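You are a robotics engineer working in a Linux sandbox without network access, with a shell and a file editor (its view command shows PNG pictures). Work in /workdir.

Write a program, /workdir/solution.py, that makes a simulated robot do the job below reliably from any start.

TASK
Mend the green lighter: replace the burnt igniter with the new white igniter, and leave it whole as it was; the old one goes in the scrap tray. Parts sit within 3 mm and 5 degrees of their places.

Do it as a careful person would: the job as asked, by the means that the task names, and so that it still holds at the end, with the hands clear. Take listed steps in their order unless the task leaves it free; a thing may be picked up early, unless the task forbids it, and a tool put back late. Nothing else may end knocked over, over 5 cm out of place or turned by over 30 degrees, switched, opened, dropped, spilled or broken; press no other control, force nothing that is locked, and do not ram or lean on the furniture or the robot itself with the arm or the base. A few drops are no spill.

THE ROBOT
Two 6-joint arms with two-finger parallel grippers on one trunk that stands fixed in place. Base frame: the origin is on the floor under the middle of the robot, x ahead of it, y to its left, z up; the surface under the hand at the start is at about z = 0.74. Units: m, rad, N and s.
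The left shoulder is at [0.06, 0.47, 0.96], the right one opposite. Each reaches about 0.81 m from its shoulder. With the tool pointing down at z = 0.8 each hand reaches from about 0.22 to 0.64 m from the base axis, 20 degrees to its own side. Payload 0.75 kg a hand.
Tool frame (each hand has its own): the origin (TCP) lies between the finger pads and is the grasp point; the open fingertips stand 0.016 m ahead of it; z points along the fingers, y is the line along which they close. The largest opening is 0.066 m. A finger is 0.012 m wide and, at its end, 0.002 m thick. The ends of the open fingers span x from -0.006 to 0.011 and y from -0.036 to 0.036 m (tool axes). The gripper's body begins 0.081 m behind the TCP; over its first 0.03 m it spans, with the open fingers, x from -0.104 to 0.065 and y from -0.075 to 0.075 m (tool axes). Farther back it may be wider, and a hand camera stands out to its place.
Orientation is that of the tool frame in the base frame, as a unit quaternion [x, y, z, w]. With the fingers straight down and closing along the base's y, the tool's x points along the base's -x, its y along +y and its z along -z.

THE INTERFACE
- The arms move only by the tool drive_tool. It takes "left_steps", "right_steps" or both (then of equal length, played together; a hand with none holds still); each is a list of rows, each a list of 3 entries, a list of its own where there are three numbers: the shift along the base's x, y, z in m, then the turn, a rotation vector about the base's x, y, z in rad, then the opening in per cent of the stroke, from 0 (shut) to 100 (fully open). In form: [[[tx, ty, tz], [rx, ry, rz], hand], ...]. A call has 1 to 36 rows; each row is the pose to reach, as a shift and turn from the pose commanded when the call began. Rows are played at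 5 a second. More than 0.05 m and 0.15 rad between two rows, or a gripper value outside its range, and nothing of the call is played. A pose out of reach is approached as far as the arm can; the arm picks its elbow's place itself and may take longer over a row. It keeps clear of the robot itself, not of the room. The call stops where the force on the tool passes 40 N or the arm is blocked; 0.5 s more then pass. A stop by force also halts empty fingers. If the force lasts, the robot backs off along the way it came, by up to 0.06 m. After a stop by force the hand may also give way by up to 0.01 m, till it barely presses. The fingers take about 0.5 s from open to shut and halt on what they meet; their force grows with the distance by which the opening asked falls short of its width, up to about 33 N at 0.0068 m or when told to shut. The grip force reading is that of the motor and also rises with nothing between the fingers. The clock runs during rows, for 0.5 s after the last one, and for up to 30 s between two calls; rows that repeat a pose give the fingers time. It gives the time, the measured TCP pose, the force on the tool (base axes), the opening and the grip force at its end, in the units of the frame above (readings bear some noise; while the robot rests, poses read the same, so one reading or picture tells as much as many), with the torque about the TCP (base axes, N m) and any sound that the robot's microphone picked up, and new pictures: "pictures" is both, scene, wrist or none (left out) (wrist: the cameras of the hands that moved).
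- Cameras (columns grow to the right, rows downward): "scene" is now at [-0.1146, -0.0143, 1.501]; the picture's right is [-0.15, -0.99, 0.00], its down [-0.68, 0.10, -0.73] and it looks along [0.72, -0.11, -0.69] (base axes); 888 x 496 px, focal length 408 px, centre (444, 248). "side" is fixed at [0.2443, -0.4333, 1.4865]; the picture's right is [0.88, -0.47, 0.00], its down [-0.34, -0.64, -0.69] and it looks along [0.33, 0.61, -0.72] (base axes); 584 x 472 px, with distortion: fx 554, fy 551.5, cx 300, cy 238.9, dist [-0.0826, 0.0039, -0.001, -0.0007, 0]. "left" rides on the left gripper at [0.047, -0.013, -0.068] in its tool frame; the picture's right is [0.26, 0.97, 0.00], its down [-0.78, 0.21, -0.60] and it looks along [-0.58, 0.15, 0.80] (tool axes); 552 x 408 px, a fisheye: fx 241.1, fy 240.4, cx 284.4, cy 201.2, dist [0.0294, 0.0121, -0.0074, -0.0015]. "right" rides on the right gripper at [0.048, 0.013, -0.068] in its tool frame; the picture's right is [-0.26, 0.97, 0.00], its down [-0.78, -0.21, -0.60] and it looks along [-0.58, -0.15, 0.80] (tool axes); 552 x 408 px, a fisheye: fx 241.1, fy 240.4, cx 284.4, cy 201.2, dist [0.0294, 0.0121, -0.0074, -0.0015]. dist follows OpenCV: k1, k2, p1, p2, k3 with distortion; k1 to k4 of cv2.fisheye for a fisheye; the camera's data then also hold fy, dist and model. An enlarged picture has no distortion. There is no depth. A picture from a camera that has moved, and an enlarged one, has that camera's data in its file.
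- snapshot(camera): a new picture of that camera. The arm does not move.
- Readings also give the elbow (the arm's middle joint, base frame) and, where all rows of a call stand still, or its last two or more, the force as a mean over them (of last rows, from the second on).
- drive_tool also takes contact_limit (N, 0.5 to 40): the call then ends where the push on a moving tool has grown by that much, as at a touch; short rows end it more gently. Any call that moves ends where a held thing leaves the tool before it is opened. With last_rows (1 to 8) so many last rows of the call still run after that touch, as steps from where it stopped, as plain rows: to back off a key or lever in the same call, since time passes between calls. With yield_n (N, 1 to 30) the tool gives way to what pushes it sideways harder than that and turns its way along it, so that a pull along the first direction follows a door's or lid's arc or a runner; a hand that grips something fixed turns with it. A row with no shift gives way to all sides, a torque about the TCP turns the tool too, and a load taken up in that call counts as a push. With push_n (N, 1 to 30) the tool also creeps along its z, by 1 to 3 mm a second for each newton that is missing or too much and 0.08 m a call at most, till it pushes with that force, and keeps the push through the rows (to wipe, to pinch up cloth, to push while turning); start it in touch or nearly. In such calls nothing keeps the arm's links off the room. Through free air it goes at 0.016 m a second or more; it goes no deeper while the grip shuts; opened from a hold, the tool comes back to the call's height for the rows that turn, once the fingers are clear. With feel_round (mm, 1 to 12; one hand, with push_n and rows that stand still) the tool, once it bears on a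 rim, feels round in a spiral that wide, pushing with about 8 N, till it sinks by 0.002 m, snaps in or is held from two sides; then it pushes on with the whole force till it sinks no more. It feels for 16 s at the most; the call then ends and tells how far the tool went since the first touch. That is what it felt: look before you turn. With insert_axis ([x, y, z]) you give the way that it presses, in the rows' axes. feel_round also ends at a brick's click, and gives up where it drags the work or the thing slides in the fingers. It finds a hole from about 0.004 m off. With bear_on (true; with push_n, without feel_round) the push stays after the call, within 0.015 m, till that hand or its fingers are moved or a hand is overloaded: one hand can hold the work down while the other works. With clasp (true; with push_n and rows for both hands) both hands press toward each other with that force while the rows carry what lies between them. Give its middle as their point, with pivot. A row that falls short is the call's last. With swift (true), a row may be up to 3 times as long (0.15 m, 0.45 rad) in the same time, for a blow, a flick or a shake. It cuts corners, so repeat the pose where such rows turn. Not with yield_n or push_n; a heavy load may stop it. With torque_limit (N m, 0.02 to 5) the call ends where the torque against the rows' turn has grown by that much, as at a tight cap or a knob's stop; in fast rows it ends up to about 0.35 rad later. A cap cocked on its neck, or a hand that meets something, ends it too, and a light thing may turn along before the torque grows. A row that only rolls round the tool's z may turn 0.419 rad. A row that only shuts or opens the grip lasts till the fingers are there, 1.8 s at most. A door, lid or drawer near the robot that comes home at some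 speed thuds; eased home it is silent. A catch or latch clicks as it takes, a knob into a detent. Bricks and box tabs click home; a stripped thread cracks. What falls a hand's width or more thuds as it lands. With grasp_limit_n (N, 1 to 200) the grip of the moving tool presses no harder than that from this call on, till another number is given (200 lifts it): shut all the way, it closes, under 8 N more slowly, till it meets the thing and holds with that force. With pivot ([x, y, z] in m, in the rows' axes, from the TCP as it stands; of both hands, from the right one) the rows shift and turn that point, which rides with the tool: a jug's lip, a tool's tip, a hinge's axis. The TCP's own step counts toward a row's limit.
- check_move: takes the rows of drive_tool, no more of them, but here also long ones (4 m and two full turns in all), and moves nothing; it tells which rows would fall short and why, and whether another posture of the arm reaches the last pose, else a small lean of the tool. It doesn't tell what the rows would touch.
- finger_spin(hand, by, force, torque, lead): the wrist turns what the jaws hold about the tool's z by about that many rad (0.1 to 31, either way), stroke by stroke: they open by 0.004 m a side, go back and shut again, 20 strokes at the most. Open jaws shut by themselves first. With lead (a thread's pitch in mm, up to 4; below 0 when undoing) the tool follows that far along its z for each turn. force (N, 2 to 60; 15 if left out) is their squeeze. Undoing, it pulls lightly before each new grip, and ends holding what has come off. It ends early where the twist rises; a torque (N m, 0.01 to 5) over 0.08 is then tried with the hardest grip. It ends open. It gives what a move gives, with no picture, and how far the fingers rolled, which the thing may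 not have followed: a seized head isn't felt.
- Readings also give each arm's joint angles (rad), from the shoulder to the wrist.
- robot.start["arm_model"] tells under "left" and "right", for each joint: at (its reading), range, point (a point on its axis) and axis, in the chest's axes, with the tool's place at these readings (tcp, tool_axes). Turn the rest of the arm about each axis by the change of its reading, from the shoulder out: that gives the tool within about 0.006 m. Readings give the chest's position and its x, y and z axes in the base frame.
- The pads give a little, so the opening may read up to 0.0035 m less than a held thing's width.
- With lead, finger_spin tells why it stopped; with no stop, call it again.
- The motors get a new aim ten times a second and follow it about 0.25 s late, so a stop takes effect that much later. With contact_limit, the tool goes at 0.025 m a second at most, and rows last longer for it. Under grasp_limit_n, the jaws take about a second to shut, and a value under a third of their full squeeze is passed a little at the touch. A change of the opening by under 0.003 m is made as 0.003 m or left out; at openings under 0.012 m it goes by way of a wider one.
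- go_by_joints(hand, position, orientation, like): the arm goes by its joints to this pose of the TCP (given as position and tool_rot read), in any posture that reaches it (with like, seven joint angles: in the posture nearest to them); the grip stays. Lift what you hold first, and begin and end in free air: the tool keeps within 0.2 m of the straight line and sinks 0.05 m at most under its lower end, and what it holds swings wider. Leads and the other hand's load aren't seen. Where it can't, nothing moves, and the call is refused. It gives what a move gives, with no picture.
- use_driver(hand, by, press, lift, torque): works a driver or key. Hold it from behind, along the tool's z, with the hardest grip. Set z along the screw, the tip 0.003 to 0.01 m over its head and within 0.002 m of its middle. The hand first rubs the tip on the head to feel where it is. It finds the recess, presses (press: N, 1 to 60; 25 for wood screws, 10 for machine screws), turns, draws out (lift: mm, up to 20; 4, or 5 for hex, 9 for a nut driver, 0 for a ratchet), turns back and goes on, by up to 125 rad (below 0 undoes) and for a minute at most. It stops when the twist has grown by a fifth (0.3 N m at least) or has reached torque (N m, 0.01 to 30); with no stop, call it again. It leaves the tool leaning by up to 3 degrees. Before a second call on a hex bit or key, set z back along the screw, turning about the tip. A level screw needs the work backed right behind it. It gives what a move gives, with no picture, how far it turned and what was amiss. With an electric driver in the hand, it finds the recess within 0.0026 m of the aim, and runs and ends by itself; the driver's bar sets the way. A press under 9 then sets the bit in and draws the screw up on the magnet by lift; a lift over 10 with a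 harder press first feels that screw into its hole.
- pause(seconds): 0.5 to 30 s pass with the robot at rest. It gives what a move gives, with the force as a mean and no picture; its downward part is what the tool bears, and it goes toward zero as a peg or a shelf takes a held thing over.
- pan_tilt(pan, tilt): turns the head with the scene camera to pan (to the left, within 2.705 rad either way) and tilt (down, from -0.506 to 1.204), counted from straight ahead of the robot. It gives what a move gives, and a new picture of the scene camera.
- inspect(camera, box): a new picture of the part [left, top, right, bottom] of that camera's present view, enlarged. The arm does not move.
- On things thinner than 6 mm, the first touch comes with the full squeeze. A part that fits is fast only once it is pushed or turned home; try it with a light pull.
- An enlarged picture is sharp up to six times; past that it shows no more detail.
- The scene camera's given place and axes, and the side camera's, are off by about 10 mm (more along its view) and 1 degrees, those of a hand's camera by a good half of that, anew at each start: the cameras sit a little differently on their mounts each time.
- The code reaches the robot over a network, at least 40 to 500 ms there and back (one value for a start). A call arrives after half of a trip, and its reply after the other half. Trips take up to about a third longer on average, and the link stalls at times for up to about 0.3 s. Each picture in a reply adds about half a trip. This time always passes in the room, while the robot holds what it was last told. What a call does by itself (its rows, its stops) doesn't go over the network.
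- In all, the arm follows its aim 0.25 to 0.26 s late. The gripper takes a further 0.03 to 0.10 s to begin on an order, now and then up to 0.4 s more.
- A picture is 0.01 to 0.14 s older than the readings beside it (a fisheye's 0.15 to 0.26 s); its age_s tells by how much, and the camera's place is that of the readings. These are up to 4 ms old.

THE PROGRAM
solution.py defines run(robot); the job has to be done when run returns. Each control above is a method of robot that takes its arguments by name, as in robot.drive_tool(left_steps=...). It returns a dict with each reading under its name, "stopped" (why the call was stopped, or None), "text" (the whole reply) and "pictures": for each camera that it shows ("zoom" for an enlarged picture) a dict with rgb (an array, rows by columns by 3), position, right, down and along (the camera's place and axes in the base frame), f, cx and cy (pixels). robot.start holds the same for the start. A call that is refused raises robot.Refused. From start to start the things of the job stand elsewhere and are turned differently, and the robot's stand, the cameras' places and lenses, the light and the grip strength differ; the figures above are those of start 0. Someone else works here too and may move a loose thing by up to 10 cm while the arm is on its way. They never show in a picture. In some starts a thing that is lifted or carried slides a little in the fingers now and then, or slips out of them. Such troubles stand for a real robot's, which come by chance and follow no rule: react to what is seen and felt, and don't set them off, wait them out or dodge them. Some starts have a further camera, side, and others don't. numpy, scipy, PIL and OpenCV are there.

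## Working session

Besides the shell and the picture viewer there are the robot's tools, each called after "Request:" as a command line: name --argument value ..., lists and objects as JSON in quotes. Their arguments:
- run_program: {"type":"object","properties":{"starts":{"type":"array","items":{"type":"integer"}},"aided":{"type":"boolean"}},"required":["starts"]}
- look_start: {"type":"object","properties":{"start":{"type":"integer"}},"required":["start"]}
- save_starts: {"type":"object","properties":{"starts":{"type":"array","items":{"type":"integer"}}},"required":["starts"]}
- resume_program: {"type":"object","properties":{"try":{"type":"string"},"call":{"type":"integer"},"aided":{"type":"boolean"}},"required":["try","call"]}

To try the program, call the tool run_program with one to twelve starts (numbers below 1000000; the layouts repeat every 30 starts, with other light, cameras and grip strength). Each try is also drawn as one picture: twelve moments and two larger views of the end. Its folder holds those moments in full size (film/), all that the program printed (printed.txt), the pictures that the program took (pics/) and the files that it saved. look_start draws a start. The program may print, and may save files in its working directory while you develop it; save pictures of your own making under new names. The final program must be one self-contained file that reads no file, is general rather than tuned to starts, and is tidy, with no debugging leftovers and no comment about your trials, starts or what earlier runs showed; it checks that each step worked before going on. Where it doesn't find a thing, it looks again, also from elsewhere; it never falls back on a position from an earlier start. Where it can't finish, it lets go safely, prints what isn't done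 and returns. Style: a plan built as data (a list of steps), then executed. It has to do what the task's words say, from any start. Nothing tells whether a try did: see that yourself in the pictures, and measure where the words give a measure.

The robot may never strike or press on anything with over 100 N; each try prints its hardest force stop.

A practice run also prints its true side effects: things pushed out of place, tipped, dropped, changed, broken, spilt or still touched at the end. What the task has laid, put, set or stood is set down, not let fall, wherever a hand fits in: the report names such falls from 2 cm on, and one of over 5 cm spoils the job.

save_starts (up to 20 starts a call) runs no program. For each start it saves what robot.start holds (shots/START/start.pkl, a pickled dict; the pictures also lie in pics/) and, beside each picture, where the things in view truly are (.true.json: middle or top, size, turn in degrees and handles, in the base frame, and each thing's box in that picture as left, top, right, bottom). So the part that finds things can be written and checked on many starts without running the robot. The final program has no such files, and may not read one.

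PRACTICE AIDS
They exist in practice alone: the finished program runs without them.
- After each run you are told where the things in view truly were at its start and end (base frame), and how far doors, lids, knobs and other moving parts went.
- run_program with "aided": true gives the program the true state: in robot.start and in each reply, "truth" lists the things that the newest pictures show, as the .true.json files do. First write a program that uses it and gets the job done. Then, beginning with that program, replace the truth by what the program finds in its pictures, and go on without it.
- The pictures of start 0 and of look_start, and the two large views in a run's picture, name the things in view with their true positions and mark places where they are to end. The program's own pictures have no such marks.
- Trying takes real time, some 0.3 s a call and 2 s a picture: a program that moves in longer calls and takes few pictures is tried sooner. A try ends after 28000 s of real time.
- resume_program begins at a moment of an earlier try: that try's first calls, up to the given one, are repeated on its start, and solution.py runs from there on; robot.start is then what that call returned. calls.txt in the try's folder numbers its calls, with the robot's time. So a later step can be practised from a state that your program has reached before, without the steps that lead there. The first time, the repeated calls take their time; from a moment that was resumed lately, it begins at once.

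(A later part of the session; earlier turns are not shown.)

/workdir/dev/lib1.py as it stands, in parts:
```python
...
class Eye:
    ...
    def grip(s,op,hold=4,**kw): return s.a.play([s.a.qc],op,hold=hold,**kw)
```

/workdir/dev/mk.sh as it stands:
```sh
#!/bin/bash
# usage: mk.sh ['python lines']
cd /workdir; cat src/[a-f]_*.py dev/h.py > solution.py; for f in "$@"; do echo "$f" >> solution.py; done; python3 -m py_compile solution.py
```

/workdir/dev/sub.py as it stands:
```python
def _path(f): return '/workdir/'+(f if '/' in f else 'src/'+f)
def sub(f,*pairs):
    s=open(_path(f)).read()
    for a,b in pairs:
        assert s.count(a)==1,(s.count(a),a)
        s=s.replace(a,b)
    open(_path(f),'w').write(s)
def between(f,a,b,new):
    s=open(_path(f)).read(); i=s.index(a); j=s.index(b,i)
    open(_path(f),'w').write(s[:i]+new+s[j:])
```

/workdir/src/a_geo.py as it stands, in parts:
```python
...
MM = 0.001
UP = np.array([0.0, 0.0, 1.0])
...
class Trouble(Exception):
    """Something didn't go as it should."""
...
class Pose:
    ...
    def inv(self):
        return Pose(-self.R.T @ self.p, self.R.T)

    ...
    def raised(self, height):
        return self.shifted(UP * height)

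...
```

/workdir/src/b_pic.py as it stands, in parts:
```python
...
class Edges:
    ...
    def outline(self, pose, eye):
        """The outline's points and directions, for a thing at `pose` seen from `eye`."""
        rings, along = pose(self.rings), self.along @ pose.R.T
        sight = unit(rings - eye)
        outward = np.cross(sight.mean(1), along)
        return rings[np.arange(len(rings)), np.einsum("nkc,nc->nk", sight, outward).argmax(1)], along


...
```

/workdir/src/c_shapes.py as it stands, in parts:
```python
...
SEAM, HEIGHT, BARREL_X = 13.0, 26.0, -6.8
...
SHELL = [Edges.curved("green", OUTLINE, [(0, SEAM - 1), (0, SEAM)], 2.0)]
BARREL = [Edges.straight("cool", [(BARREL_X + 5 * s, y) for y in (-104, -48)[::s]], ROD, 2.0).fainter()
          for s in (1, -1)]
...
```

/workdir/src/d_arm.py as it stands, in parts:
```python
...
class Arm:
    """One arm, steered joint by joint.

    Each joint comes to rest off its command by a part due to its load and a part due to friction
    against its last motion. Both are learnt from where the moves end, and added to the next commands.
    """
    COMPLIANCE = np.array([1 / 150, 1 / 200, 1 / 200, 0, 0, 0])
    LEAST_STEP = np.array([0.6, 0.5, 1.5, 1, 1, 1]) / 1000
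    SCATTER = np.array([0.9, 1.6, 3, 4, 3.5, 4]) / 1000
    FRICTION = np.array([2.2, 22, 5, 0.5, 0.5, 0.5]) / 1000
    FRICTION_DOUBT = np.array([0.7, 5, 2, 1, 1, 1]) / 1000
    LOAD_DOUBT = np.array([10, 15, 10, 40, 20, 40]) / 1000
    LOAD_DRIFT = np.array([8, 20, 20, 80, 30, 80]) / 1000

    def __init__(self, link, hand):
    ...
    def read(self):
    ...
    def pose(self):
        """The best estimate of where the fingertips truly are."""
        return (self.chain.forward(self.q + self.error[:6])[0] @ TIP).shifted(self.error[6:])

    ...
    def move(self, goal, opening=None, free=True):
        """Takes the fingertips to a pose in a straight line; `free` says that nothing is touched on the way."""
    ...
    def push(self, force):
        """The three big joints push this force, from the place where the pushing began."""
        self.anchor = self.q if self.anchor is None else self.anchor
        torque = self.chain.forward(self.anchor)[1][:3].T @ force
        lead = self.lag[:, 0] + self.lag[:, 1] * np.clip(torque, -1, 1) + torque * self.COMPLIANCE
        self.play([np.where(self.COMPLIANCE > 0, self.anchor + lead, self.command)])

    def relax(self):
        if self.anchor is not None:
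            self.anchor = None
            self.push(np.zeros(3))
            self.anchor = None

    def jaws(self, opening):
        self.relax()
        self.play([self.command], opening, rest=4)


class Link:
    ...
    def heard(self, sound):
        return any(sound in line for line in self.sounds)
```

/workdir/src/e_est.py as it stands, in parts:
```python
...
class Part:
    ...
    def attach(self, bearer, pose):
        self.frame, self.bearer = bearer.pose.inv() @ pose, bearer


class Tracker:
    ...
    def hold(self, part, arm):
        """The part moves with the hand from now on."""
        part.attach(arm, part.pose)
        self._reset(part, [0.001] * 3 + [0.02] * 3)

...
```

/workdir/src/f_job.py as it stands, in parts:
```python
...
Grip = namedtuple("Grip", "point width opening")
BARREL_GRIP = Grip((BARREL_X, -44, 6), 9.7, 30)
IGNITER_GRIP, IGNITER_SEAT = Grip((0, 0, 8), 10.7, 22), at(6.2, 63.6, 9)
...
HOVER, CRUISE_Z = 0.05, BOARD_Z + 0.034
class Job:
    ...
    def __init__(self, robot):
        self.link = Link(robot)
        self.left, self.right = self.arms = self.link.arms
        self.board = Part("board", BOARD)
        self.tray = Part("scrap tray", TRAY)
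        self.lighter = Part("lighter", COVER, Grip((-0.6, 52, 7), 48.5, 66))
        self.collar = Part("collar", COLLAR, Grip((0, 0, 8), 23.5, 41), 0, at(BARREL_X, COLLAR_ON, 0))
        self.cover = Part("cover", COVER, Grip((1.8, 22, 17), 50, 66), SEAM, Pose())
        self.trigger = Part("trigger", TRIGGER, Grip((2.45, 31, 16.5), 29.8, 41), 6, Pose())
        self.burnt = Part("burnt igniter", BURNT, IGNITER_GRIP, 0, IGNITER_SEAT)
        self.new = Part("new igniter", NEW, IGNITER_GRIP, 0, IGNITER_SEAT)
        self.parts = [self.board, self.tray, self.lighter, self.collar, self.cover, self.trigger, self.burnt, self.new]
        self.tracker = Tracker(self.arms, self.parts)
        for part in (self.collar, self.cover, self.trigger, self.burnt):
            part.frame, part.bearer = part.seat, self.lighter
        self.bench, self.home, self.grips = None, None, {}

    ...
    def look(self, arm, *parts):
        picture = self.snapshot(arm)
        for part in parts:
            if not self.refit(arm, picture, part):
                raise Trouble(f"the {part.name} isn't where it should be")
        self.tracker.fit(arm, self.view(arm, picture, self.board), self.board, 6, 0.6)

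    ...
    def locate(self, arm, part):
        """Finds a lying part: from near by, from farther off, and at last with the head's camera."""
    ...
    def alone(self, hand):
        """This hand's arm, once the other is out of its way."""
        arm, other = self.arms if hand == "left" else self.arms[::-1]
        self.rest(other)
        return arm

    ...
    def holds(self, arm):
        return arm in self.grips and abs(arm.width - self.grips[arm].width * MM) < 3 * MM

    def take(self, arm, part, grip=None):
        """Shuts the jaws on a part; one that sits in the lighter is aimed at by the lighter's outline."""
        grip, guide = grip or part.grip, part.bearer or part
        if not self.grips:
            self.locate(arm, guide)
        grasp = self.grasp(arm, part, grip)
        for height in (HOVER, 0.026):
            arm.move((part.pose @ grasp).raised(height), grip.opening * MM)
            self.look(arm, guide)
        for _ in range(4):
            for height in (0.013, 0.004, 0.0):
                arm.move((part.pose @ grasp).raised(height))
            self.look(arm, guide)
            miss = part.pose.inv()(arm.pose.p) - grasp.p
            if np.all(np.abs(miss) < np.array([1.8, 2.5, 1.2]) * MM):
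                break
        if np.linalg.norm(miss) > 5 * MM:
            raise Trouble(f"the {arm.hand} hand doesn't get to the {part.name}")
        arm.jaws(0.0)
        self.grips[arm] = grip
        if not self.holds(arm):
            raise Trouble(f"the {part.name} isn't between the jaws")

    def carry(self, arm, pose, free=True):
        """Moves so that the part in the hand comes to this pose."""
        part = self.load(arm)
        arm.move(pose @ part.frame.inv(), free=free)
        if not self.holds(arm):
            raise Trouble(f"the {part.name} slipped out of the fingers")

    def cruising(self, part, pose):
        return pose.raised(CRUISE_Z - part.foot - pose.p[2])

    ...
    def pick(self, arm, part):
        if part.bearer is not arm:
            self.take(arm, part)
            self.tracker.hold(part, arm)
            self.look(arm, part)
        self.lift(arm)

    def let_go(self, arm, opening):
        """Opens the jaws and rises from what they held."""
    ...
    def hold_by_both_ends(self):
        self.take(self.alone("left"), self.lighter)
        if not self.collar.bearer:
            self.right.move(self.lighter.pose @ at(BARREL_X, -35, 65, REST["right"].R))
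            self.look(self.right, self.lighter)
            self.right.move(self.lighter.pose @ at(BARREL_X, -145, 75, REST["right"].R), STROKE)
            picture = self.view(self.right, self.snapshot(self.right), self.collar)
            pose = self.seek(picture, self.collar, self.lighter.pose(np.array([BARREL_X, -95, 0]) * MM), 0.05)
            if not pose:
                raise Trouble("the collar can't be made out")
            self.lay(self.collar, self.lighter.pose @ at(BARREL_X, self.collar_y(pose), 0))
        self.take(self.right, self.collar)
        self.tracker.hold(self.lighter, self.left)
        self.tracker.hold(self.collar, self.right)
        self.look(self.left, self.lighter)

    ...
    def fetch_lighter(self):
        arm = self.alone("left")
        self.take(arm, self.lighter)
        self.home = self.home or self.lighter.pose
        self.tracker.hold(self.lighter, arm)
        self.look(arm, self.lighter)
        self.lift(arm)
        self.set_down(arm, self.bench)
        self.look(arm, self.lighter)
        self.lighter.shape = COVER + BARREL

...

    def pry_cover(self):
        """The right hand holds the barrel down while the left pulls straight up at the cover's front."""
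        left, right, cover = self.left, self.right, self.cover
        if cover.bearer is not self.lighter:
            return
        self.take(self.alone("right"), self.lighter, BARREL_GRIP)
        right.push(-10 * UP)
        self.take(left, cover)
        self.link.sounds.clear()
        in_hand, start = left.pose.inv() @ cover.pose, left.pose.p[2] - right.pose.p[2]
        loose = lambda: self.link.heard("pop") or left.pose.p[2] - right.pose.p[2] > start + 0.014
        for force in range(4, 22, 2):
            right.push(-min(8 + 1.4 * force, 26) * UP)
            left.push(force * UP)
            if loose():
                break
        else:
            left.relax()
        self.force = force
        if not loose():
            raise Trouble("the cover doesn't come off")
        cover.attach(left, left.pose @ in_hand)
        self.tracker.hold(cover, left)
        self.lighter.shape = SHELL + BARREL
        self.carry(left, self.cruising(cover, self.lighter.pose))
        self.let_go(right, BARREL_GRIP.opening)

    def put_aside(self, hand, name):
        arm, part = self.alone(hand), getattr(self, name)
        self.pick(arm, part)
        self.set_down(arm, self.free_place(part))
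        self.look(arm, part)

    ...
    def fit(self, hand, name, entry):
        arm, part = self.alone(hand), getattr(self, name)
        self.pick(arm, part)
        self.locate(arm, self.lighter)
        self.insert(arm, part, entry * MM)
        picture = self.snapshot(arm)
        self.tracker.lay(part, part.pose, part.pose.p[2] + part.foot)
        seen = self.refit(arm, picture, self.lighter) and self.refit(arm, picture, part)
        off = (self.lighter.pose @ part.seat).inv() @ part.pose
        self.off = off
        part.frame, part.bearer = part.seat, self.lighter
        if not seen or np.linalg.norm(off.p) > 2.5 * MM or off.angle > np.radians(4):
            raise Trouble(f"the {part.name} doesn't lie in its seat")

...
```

Request:
resume_program --try "045_start3" --call 166 --aided true

```text
start 3: the program ran to its end; ended at 328 s after 44 calls; force stops 0; side effects: gl shell was pushed out of place; gl shell is still touched; gl cover is still touched; picture: runs/055_start3/film.png
truly, at the start (base frame, m): white igniter middle [0.485, 0.285, 0.757], turned -90.0 degrees; red trigger middle [0.574, 0.172, 0.764], turned -90.0 degrees; green case cover middle [0.572, 0.202, 0.771], turned -90.0 degrees; nose collar middle [0.565, 0.116, 0.764], turned 88.0 degrees; scrap tray top [0.485, -0.135, 0.755], turned -90.0 degrees; scrap tray middle [0.485, -0.135, 0.762], turned -90.0 degrees; gas lighter board middle [0.555, 0.12, 0.745], turned -90.0 degrees; green lighter middle [0.572, 0.146, 0.76], turned -90.0 degrees
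truly, at the end (base frame, m): white igniter middle [0.485, 0.285, 0.757], turned -90.0 degrees; red trigger middle [0.371, -0.015, 0.755], turned -92.0 degrees; green case cover middle [0.369, 0.015, 0.762], turned -92.0 degrees; nose collar middle [0.355, -0.162, 0.752], turned 92.0 degrees; scrap tray top [0.485, -0.135, 0.755], turned -90.0 degrees; green lighter middle [0.367, -0.04, 0.75], turned -92.0 degrees; scrap tray middle [0.485, -0.135, 0.762], turned -90.0 degrees; gas lighter board middle [0.555, 0.12, 0.745], turned -90.0 degrees
(0, 0, 0) L [371.1 -19.6 761.1] [-4.8 5.8 2.7] tau [0.5 -0.4 1.5] [-5.8 16.8 -7.2]
(0, 15, 0) L [371.4 -19.6 761.0] [-0.1 0.0 9.9] tau [0.3 -5.3 -2.7] [-4.0 31.7 -8.6]
(0, 30, 0) L [371.8 -20.0 761.1] [-5.5 8.3 14.9] tau [0.2 -6.5 -1.1] [-3.8 45.9 -7.4]
(0, 45, 0) L [372.2 -20.3 761.1] [-5.6 7.6 20.1] tau [0.5 -9.6 -2.9] [-3.3 59.9 -5.4]
(0, 45, 5) L [372.6 -20.4 761.0] [-0.9 2.9 21.1] tau [-0.2 -11.2 -5.3] [-3.0 59.7 -1.3]
(0, 45, 10) L [372.8 -20.3 760.9] [-5.0 5.1 20.4] tau [0.9 -10.5 -4.0] [-2.2 59.5 3.7]
(0, 45, 15) L [373.0 -19.9 760.5] [2.9 -2.9 21.0] tau [-0.3 -12.6 -7.8] [-0.9 60.0 5.2]
(0, 45, 20) L [373.0 -19.7 760.1] [4.1 -3.2 21.7] tau [-0.8 -13.3 -8.5] [-0.7 60.1 8.1]
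(0, 45, 10) L [373.1 -19.7 760.0] [-5.6 8.0 18.7] tau [0.1 -9.2 -2.7] [-0.7 59.3 0.1]
(0, 45, 0) L [373.5 -19.8 759.9] [-8.0 11.5 18.8] tau [0.2 -8.3 -1.2] [-0.4 57.1 -5.5]
(0, 45, -8) L [373.9 -20.0 759.8] [-5.2 9.2 19.2] tau [-0.2 -8.7 -2.0] [0.3 53.7 -5.9]
(0, 30, 0) L [374.0 -20.1 759.9] [-3.3 5.2 13.9] tau [0.0 -6.9 -2.2] [0.1 38.5 2.7]
(10, 30, 5) L [373.9 -20.1 759.9] [4.2 0.8 16.6] tau [-2.1 -9.6 -5.5] [8.9 40.0 5.3]
(20, 30, 5) L [373.7 -20.2 759.9] [0.5 6.4 14.2] tau [-2.3 -7.4 -2.9] [17.1 40.3 5.2]
(0, 30, 5) L [373.6 -20.2 759.9] [-4.0 5.1 13.4] tau [0.3 -6.7 -2.1] [-2.2 39.4 7.2]
(-10, 30, 5) L [373.8 -20.2 759.9] [-2.4 0.9 15.1] tau [1.0 -8.3 -4.0] [-11.8 39.5 7.2]
(0, 15, 5) L [373.8 -20.0 760.0] [4.7 -5.6 9.9] tau [-0.3 -6.8 -5.4] [-0.8 26.4 2.0]
(0, 0, 5) L [373.7 -20.0 760.1] [5.2 -6.3 5.9] tau [-0.4 -4.6 -4.4] [-1.1 12.1 0.7]
(0, -15, 5) L [373.4 -20.0 760.8] [0.7 -1.0 0.1] tau [-0.1 -0.4 -0.5] [-2.3 -1.0 0.0]
(0, -30, 5) L [373.1 -19.7 760.9] [6.4 -9.9 -5.6] tau [0.1 1.2 -2.1] [-2.7 -14.9 -1.0]
(0, -45, 5) L [372.7 -19.3 761.0] [1.3 -3.8 -11.2] tau [0.3 5.4 1.9] [-3.1 -29.0 -1.7]
(0, -60, 5) L [372.5 -18.8 760.9] [4.5 -8.6 -15.0] tau [0.4 6.6 1.2] [-3.2 -43.5 -2.3]
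```

```bash
cd /workdir && cp -r src old/src_054 && python3 - <<'E'
exec(open('dev/sub.py').read())
sub('d_arm.py',("COMPLIANCE = np.array([1 / 150, 1 / 200, 1 / 200, 0, 0, 0])","COMPLIANCE = np.array([1 / 150, 1 / 200, 1 / 400, 0, 0, 0])"))
between('f_job.py','    def take(self','    def carry(self','''    def approach(self, arm, part, grip):
        """Brings the open fingertips to a grip; a part that sits in the lighter is aimed at by the lighter's outline."""
        guide, grasp = part.bearer or part, self.grasp(arm, part, grip)
        for height in (HOVER, 0.026):
            arm.move((part.pose @ grasp).raised(height), grip.opening * MM)
            self.look(arm, guide)
        for _ in range(4):
            for height in (0.013, 0.004, 0.0):
                arm.move((part.pose @ grasp).raised(height))
            self.look(arm, guide)
            miss = part.pose.inv()(arm.pose.p) - grasp.p
            if np.all(np.abs(miss) < np.array([1.8, 2.5, 1.2]) * MM):
                break
        if np.linalg.norm(miss) > 5 * MM:
            raise Trouble(f"the {arm.hand} hand doesn't get to the {part.name}")

    def take(self, arm, part):
        self.approach(arm, part, part.grip)
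        arm.jaws(0.0)
        self.grips[arm] = part.grip
        if not self.holds(arm):
            raise Trouble(f"the {part.name} isn't between the jaws")

''')
sub('f_job.py',('''            self.take(arm, part)
            self.tracker.hold(part, arm)
''','''            self.locate(arm, part.bearer or part)
            self.take(arm, part)
            self.tracker.hold(part, arm)
'''),
('''        self.take(self.alone("left"), self.lighter)
''','''        self.locate(self.alone("left"), self.lighter)
        self.take(self.left, self.lighter)
'''),
('''        self.take(arm, self.lighter)
        self.home =''','''        self.locate(arm, self.lighter)
        self.take(arm, self.lighter)
        self.home ='''),
("BARREL_GRIP = Grip((BARREL_X, -44, 6), 9.7, 30)","OVER_BARREL = Grip((BARREL_X, -44, 24), 0, 5)"),
("Grip((1.8, 22, 17), 50, 66)","Grip((1.8, 22, 18.5), 50, 66)"))
between('f_job.py','    def pry_cover(self','    def put_aside','''    def pry_cover(self):
        """The right fingertips straddle the barrel and press it down, while the left hand pulls at the cover."""
        left, right, cover = self.alone("left"), self.right, self.cover
        if cover.bearer is not self.lighter:
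            return
        self.locate(left, self.lighter)
        self.take(left, cover)
        self.approach(right, self.lighter, OVER_BARREL)
        in_hand = left.pose.inv() @ cover.pose
        right.move(right.pose.raised(-0.006), free=False)
        right.push(-10 * UP)
        self.link.sounds.clear()
        for force in range(4, 22, 2):
            right.push(-min(6 + 1.6 * force, 27) * UP)
            left.push(force * UP)
            if self.link.heard("pop"):
                break
        else:
            left.relax()
        self.force = force
        if not self.link.heard("pop"):
            raise Trouble("the cover doesn't come off")
        cover.attach(left, left.pose @ in_hand)
        self.tracker.hold(cover, left)
        self.lighter.shape = SHELL + BARREL
        self.carry(left, self.cruising(cover, self.lighter.pose))
        self.let_go(right, OVER_BARREL.opening)

''')
E
bash dev/mk.sh 'ATTEMPTS=1' "RESUME=('054_start7',3)" 'LAST=3' "def PATCH(j): j.cover.grip=Grip((1.8,22,18.5),50,66)" && echo built
```

```text
built
```

```bash
cd /workdir; wc -l src/*.py; cat src/f_job.py
```

```text
  122 src/a_geo.py
  166 src/b_pic.py
   64 src/c_shapes.py
  153 src/d_arm.py
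  151 src/e_est.py
  526 src/f_job.py
 1182 total


# ---------------------------------------------------------------- the job

# Where the fingertips take a thing, in its frame; how thick it is there; how far the jaws open for it. In mm.
Grip = namedtuple("Grip", "point width opening")
OVER_BARREL = Grip((BARREL_X, -44, 24), 0, 5)
IGNITER_GRIP, IGNITER_SEAT = Grip((0, 0, 8), 10.7, 22), at(6.2, 63.6, 9)
HEADING, LEAN = {"left": -90, "right": 90}, 24
REST = {"left": at(330, 340, 900, pointing(-90, LEAN)), "right": at(330, -300, 900, pointing(90, LEAN))}
HOVER, CRUISE_Z = 0.05, BOARD_Z + 0.034


class Job:
    """The robot's skills. Each can be run again after a failure, and goes on from how things then lie."""

    def __init__(self, robot):
        self.link = Link(robot)
        self.left, self.right = self.arms = self.link.arms
        self.board = Part("board", BOARD)
        self.tray = Part("scrap tray", TRAY)
        self.lighter = Part("lighter", COVER, Grip((-0.6, 52, 7), 48.5, 66))
        self.collar = Part("collar", COLLAR, Grip((0, 0, 8), 23.5, 41), 0, at(BARREL_X, COLLAR_ON, 0))
        self.cover = Part("cover", COVER, Grip((1.8, 22, 18.5), 50, 66), SEAM, Pose())
        self.trigger = Part("trigger", TRIGGER, Grip((2.45, 31, 16.5), 29.8, 41), 6, Pose())
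        self.burnt = Part("burnt igniter", BURNT, IGNITER_GRIP, 0, IGNITER_SEAT)
        self.new = Part("new igniter", NEW, IGNITER_GRIP, 0, IGNITER_SEAT)
        self.parts = [self.board, self.tray, self.lighter, self.collar, self.cover, self.trigger, self.burnt, self.new]
        self.tracker = Tracker(self.arms, self.parts)
        for part in (self.collar, self.cover, self.trigger, self.burnt):
            part.frame, part.bearer = part.seat, self.lighter
        self.bench, self.home, self.grips = None, None, {}

    # ------------------------------------------------------------ seeing

    def floor(self, point):
        """The height of the surface under a point."""
        for part, half, z in ((self.tray, (0.042, 0.047), BOARD_Z + TRAY_FLOOR), (self.board, (0.13, 0.32), BOARD_Z)):
            if part.frame and np.all(np.abs(part.pose.inv()(point)[:2]) < half):
                return z
        return TABLE_Z

    def floor_under(self, part, pose):
        return BOARD_Z if part in (self.board, self.tray) else self.floor(pose(part.middle))

    def lay(self, part, pose, **doubt):
        self.tracker.lay(part, pose, self.floor_under(part, pose), **doubt)

    def snapshot(self, arm):
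        return Picture(self.link.call("snapshot", camera=arm.hand)["pictures"][arm.hand])

    def view(self, arm, picture, part):
        """The picture without what the fingers, and other parts in them, hide of this part."""
        picture.pose = arm.pose @ arm.mount
        loads = [other.body for other in self.parts if other.bearer is arm and other is not part]
        return picture.without(*self.left.fingers, *self.right.fingers, *loads)

    def refit(self, arm, picture, part):
        """Corrects the pose of a part that is about where it is thought to be; says whether it is."""
        view = self.view(arm, picture, part)
        for shift, reach, least in ((0.0015, 4, 0.7), (0.004, 11, 0.6), (0.008, 24, 0.6)):
            self.tracker.loosen(part, shift)
            if self.tracker.fit(arm, view, part, reach, least):
                return True
        return False

    def look(self, arm, *parts):
        picture = self.snapshot(arm)
        for part in parts:
            if not self.refit(arm, picture, part):
                raise Trouble(f"the {part.name} isn't where it should be")
        self.tracker.fit(arm, self.view(arm, picture, self.board), self.board, 6, 0.6)

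    def seek(self, picture, part, centre, radius):
        """Where the part lies in a picture, or None."""
        floor, pose = self.floor_under(part, Pose(centre - part.middle)), None
        for _ in range(2):
            score, pose = picture.seek(part.shape, np.r_[centre[:2], floor - part.foot], radius)
            if floor == self.floor_under(part, pose):
                break
            floor = self.floor_under(part, pose)
        self.score = score
        return pose if score > 0.45 else None

    def alone_in(self, picture, part):
        """The picture without the other known things that could be taken for this part."""
        others = [other for other in self.parts[2:] if other is not part and other.frame and not other.bearer]
        return picture.without(*(other.body for other in others))

    def find(self, arm, part):
        """Seeks a lying part all round the place where it was; says whether it was found."""
        picture, before = self.snapshot(arm), part.pose
        self.tracker.fit(arm, self.view(arm, picture, self.board), self.board, 11, 0.6)
        pose = self.seek(self.alone_in(self.view(arm, picture, part), part), part, before(part.middle), 0.125)
        if pose:
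            self.lay(part, pose)
            if part is self.tray or self.refit(arm, picture, part):
                return True
            self.lay(part, before)
        return False

    def search(self, parts, centre, radius):
        """Seeks lying parts with the head's camera."""
        for arm in self.arms[::-1]:
            self.rest(arm)
        for pan in (0.0, 0.4, -0.4):
            picture = Picture(self.link.call("pan_tilt", pan=pan, tilt=0.85)["pictures"]["scene"])
            for part in list(parts):
                pose = self.seek(picture, part, centre, radius)
                if pose:
                    self.lay(part, pose, shift=0.03, turn=0.04)
                    parts = [other for other in parts if other is not part]
            if not parts:
                return
        raise Trouble(f"the {parts[0].name} can't be found")

    def locate(self, arm, part):
        """Finds a lying part: from near by, from farther off, and at last with the head's camera."""
        side = 1 if arm is self.left else -1
        for attempt in range(2):
            for x, y, z in ((0, 35, 90), (-20, 60, 160), (-70, 0, 160), (-40, 130, 200)):
                arm.move(at(x, side * y, z, REST[arm.hand].R).shifted(part.pose(part.middle)),
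                         None if arm in self.grips else STROKE)
                if self.find(arm, part):
                    return
            if attempt == 0:
                self.search([part], part.pose(part.middle), 0.2)
        raise Trouble(f"the {part.name} can't be made out")

    # ------------------------------------------------------------ handling

    def load(self, arm):
        return next((part for part in self.parts if part.bearer is arm), None)

    def rest(self, arm):
        if np.linalg.norm(arm.pose.p - REST[arm.hand].p) > 0.04:
            arm.move(REST[arm.hand])

    def alone(self, hand):
        """This hand's arm, once the other is out of its way."""
        arm, other = self.arms if hand == "left" else self.arms[::-1]
        self.rest(other)
        return arm

    def grasp(self, arm, part, grip):
        """The fingertips' pose for a grip, in the part's frame: the usual one, or else one within reach."""
        turned = abs(part.pose.yaw) > np.pi / 2
        for lean in (LEAN, 35, 12, 0):
            pose = at(*grip.point, pointing(HEADING[arm.hand] + 180 * turned, lean))
            if all(arm.joints_for((part.pose @ pose).raised(z), arm.q) is not None for z in (0, HOVER)):
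                return pose
        raise Trouble(f"the {part.name} is out of reach")

    def holds(self, arm):
        return arm in self.grips and abs(arm.width - self.grips[arm].width * MM) < 3 * MM

    def approach(self, arm, part, grip):
        """Brings the open fingertips to a grip; a part that sits in the lighter is aimed at by the lighter's outline."""
        guide, grasp = part.bearer or part, self.grasp(arm, part, grip)
        for height in (HOVER, 0.026):
            arm.move((part.pose @ grasp).raised(height), grip.opening * MM)
            self.look(arm, guide)
        for _ in range(4):
            for height in (0.013, 0.004, 0.0):
                arm.move((part.pose @ grasp).raised(height))
            self.look(arm, guide)
            miss = part.pose.inv()(arm.pose.p) - grasp.p
            if np.all(np.abs(miss) < np.array([1.8, 2.5, 1.2]) * MM):
                break
        if np.linalg.norm(miss) > 5 * MM:
            raise Trouble(f"the {arm.hand} hand doesn't get to the {part.name}")

    def take(self, arm, part):
        self.approach(arm, part, part.grip)
        arm.jaws(0.0)
        self.grips[arm] = part.grip
        if not self.holds(arm):
            raise Trouble(f"the {part.name} isn't between the jaws")

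    def carry(self, arm, pose, free=True):
        """Moves so that the part in the hand comes to this pose."""
        part = self.load(arm)
        arm.move(pose @ part.frame.inv(), free=free)
        if not self.holds(arm):
            raise Trouble(f"the {part.name} slipped out of the fingers")

    def cruising(self, part, pose):
        return pose.raised(CRUISE_Z - part.foot - pose.p[2])

    def lift(self, arm):
        part = self.load(arm)
        start = part.pose
        if start.p[2] + part.foot < CRUISE_Z - 0.012:
            for height in (0.004, 0.012):
                self.carry(arm, start.raised(height), free=False)
            self.carry(arm, self.cruising(part, start))

    def pick(self, arm, part):
        if part.bearer is not arm:
            self.locate(arm, part.bearer or part)
            self.take(arm, part)
            self.tracker.hold(part, arm)
            self.look(arm, part)
        self.lift(arm)

    def let_go(self, arm, opening):
        """Opens the jaws and rises from what they held."""
        self.grips.pop(arm, None)
        arm.jaws(opening * MM)
        start = arm.pose
        arm.move(start.raised(0.012), free=False)
        for _ in range(3):
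            arm.move(start.raised(max(0.02, CRUISE_Z + 0.008 - start.p[2])))
            if arm.pose.p[2] > CRUISE_Z:
                break

    def lower(self, arm, place):
        """Sets the part in the hand down flat at a place, and lets go."""
        part = self.load(arm)
        pose = Pose.flat(*place.p[:2], self.floor_under(part, place) - part.foot, place.yaw)
        for height in (0.014, 0.005):
            self.carry(arm, pose.raised(height))
        for depth in (0.0015, 0.004, 0.007):
            self.carry(arm, pose.raised(-depth), free=False)
            if part.pose.p[2] > pose.p[2] - depth + 0.0012:
                break
        self.lay(part, part.pose)
        self.let_go(arm, part.grip.opening)

    def free_place(self, part):
        """A place for the part near the bench, clear of all else and well away from the robot's own body."""
        if part is self.lighter:
            return self.bench
        others = [other for other in self.parts if other is not part and not other.held]
        taken = cKDTree(np.vstack([other.body[:, :2] for other in others]))
        outline, side = points_of(part.shape) - part.middle, 1 if part.bearer is self.left else -1
        spots = [(x, side * y, 0) for x in np.arange(0.37, 0.52, 0.005) for y in np.arange(0.05, 0.35, 0.01)]
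        room = lambda spot: min(taken.query((outline + spot)[:, :2])[0].min(), 0.024)
        return Pose(max(spots, key=lambda spot: room(spot) - 0.01 * spot[0] - 0.003 * abs(spot[1])) - part.middle)

    def set_down(self, arm, place):
        part = self.load(arm)
        self.carry(arm, self.cruising(part, place))
        self.look(arm, part)
        self.lower(arm, place)

    def strain(self, sense, sound):
        """The right hand pushes the collar along the barrel ever harder, and the left holds against it."""
        self.link.sounds.clear()
        start, axis = self.collar_y(), sense * self.lighter.pose.R[:, 1]
        for force in range(4, 32, 2):
            self.left.push(-force * axis)
            self.right.push(force * axis)
            if self.link.heard(sound) or sense * (self.collar_y() - start) > 20:
                break
        self.force = force
        self.left.push(np.zeros(3))

    def slide_collar(self, places):
        for y in places:
            self.carry(self.right, self.lighter.pose @ at(BARREL_X, y, 0.7), free=y < -50)

    def collar_y(self, pose=None):
        """How far along the lighter the collar sits, in mm."""
        return self.lighter.pose.inv()((pose or self.collar.pose).p)[1] / MM

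    def hold_by_both_ends(self):
        self.locate(self.alone("left"), self.lighter)
        self.take(self.left, self.lighter)
        if not self.collar.bearer:
            self.right.move(self.lighter.pose @ at(BARREL_X, -35, 65, REST["right"].R))
            self.look(self.right, self.lighter)
            self.right.move(self.lighter.pose @ at(BARREL_X, -145, 75, REST["right"].R), STROKE)
            picture = self.view(self.right, self.snapshot(self.right), self.collar)
            pose = self.seek(picture, self.collar, self.lighter.pose(np.array([BARREL_X, -95, 0]) * MM), 0.05)
            if not pose:
                raise Trouble("the collar can't be made out")
            self.lay(self.collar, self.lighter.pose @ at(BARREL_X, self.collar_y(pose), 0))
        self.take(self.right, self.collar)
        self.tracker.hold(self.lighter, self.left)
        self.tracker.hold(self.collar, self.right)
        self.look(self.left, self.lighter)

    def release_both_ends(self):
        self.lay(self.collar, self.collar.pose)
        if self.collar_y() > COLLAR_ON - 15:
            self.collar.frame, self.collar.bearer = self.collar.seat, self.lighter
        self.let_go(self.right, self.collar.grip.opening)
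        self.lay(self.lighter, self.lighter.pose)
        self.let_go(self.left, self.lighter.grip.opening)

    def regroup(self):
        """After a failure: sets down what the hands hold, and takes them clear of the work."""
        if self.collar.held:
            self.release_both_ends()
        for arm in self.arms[::-1]:
            part = self.load(arm)
            if part and self.holds(arm):
                self.lift(arm)
                place = self.free_place(part)
                self.carry(arm, self.cruising(part, place))
                self.lower(arm, place)
            else:
                if part:
                    self.lay(part, part.pose)
                if arm in self.grips or arm.pose.p[2] < CRUISE_Z:
                    self.let_go(arm, min(66, arm.width / MM + 12))

    # ------------------------------------------------------------ the steps

    def survey(self):
        """Finds the things, and how the hand cameras and the arms' readings are off."""
        things = [self.board, self.tray, self.lighter, self.new]
        self.search(things, np.array([0.48, 0.05, 0]), 0.35)
        for part in things[1:]:
            part.attach(self.board, part.pose)
        for hand, side in (("right", -1), ("left", 1)):
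            arm = self.alone(hand)
            for offset, reach in (((-0.12, 0.18 * side, 0.19), 48), ((-0.10, 0.12 * side, 0.11), 24)):
                arm.move(Pose(self.board.pose.p + offset, REST[hand].R), STROKE)
                picture = self.snapshot(arm)
                arm.mount = find_mount(picture, hand, arm.width) or arm.mount
                if not self.tracker.fit(arm, self.view(arm, picture, self.board), self.board, reach, 0.5):
                    raise Trouble("the board can't be made out")
            if arm.mount is MOUNT[hand]:
                raise Trouble(f"the {hand} camera doesn't show the fingers")
        for part in things[1:]:
            self.lay(part, part.pose, shift=0.01)
        edge = self.board.body[:, 0].min()
        self.bench = Pose.flat(min(0.36, edge - 0.065), -0.04, TABLE_Z, 0)

    def fetch_lighter(self):
        arm = self.alone("left")
        self.locate(arm, self.lighter)
        self.take(arm, self.lighter)
        self.home = self.home or self.lighter.pose
        self.tracker.hold(self.lighter, arm)
        self.look(arm, self.lighter)
        self.lift(arm)
        self.set_down(arm, self.bench)
        self.look(arm, self.lighter)
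        self.lighter.shape = COVER + BARREL

    def pull_collar(self):
        self.hold_by_both_ends()
        if self.collar_y() > COLLAR_ON - 10:
            self.strain(-1, "pop")
        self.slide_collar((-70, -100, COLLAR_OFF))
        self.release_both_ends()
        if self.collar_y() > COLLAR_OFF + 15:
            raise Trouble("the collar doesn't come off")

    def pry_cover(self):
        """The right fingertips straddle the barrel and press it down, while the left hand pulls at the cover."""
        left, right, cover = self.alone("left"), self.right, self.cover
        if cover.bearer is not self.lighter:
            return
        self.locate(left, self.lighter)
        self.take(left, cover)
        self.approach(right, self.lighter, OVER_BARREL)
        in_hand = left.pose.inv() @ cover.pose
        right.move(right.pose.raised(-0.006), free=False)
        right.push(-10 * UP)
        self.link.sounds.clear()
        for force in range(4, 22, 2):
            right.push(-min(6 + 1.6 * force, 27) * UP)
            left.push(force * UP)
            if self.link.heard("pop"):
                break
        else:
            left.relax()
        self.force = force
        if not self.link.heard("pop"):
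            raise Trouble("the cover doesn't come off")
        cover.attach(left, left.pose @ in_hand)
        self.tracker.hold(cover, left)
        self.lighter.shape = SHELL + BARREL
        self.carry(left, self.cruising(cover, self.lighter.pose))
        self.let_go(right, OVER_BARREL.opening)

    def put_aside(self, hand, name):
        arm, part = self.alone(hand), getattr(self, name)
        self.pick(arm, part)
        self.set_down(arm, self.free_place(part))
        self.look(arm, part)

    def scrap(self, hand, name):
        arm, part = self.alone(hand), getattr(self, name)
        self.pick(arm, part)
        self.locate(arm, self.tray)
        spot = Pose.flat(*self.tray.pose.p, 0)
        self.carry(arm, self.cruising(part, spot))
        self.lower(arm, spot)

    def insert(self, arm, part, entry, aside=None):
        """Lowers the part in the hand into its seat, which begins `entry` above it, and lets go.

        A part that would hide the lighter is held `aside` for the look.
        """
        seat = lambda: self.lighter.pose @ part.seat
        miss = lambda: seat().inv()(part.pose(part.middle)) - part.middle
        sights = [part] if aside else [part, self.lighter]
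        for _ in range(5):
            self.carry(arm, self.cruising(part, seat() @ aside if aside else seat()))
            self.look(arm, part, self.lighter)
            if aside:
                self.carry(arm, self.cruising(part, seat()))
            self.carry(arm, seat().raised(entry + 0.011))
            self.look(arm, *sights)
            for _ in range(5):
                self.carry(arm, seat().raised(entry + 0.002))
                if np.linalg.norm(miss()[:2]) < 0.8 * MM:
                    break
                self.carry(arm, seat().raised(entry + 0.007))
            self.carry(arm, seat().raised(-0.0015), free=False)
            self.tracker.loosen(part, 0.006)
            self.look(arm, *sights)
            self.miss = miss(), seat().inv() @ part.pose
            if np.all(np.abs(miss()) < np.array([1.3, 1.3, 1.8]) * MM):
                part.frame, part.bearer = part.seat, self.lighter
                return self.let_go(arm, part.grip.opening)
            self.lift(arm)
        raise Trouble(f"the {part.name} doesn't go into its seat")

    def fit(self, hand, name, entry):
        arm, part = self.alone(hand), getattr(self, name)
        self.pick(arm, part)
        self.locate(arm, self.lighter)
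        self.insert(arm, part, entry * MM)
        picture = self.snapshot(arm)
        self.tracker.lay(part, part.pose, part.pose.p[2] + part.foot)
        seen = self.refit(arm, picture, self.lighter) and self.refit(arm, picture, part)
        off = (self.lighter.pose @ part.seat).inv() @ part.pose
        self.off = off
        part.frame, part.bearer = part.seat, self.lighter
        if not seen or np.linalg.norm(off.p) > 2.5 * MM or off.angle > np.radians(4):
            raise Trouble(f"the {part.name} doesn't lie in its seat")

    def close_cover(self):
        arm, cover = self.alone("left"), self.cover
        self.pick(arm, cover)
        self.link.sounds.clear()
        self.insert(arm, cover, 9 * MM, at(62, 25, 0))
        self.lighter.shape = COVER + BARREL
        if not self.link.heard("snap"):
            self.press_cover(arm)

    def press_cover(self, arm):
        top = lambda: self.lighter.pose @ at(-2, 60, HEIGHT, pointing(HEADING[arm.hand], 0))
        arm.move(top().raised(0.025), 0.016)
        self.look(arm, self.lighter)
        for height in (0.008, 0.003):
            arm.move(top().raised(height))
        arm.move(top(), free=False)
        for force in range(4, 26, 2):
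            arm.push(-force * UP)
            if self.link.heard("snap"):
                break
        self.force = force
        self.let_go(arm, 16)
        if not self.link.heard("snap"):
            raise Trouble("the cover doesn't snap shut")

    def push_collar(self):
        self.hold_by_both_ends()
        self.link.sounds.clear()
        self.slide_collar((-80, -55, -48, -42, -37, -33))
        if not self.link.heard("snap"):
            self.strain(1, "snap")
        self.release_both_ends()
        if not self.link.heard("snap"):
            raise Trouble("the collar doesn't snap on")
        self.lighter.shape = COVER

    def return_lighter(self):
        arm = self.alone("left")
        self.pick(arm, self.lighter)
        self.set_down(arm, self.home)
        self.look(arm, self.lighter)

    def withdraw(self):
        for arm in self.arms:
            self.rest(arm)


# Each step: what it does, the skill, and the skill's arguments.
PLAN = [
    ("find the things", Job.survey),
    ("lay the lighter where both hands reach it", Job.fetch_lighter),
    ("pull the collar off the case", Job.pull_collar),
    ("pry the cover off", Job.pry_cover),
    ("put the cover aside", Job.put_aside, "left", "cover"),
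    ("take the trigger out", Job.put_aside, "right", "trigger"),
    ("put the burnt igniter in the scrap tray", Job.scrap, "right", "burnt"),
    ("fit the new igniter", Job.fit, "left", "new", 4),
    ("fit the trigger", Job.fit, "right", "trigger", 4),
    ("close the cover", Job.close_cover),
    ("push the collar home", Job.push_collar),
    ("put the lighter back", Job.return_lighter),
    ("take the hands clear", Job.withdraw),
]
ATTEMPTS = 4


def attempt(action, *arguments):
    """Runs an action; gives what went wrong, or None."""
    try:
        action(*arguments)
    except Trouble as trouble:
        return str(trouble)


def run(robot):
    job = Job(robot)
    for number, (title, skill, *arguments) in enumerate(PLAN):
        for _ in range(ATTEMPTS):
            trouble = attempt(skill, job, *arguments)
            if not trouble:
                break
            print(f"Trouble at '{title}': {trouble}.")
            any(not attempt(job.regroup) for _ in range(3))
        else:
            attempt(job.withdraw)
            print("Not done:", "; ".join(step[0] for step in PLAN[number:]))
            return
    print("The lighter is mended.")
```

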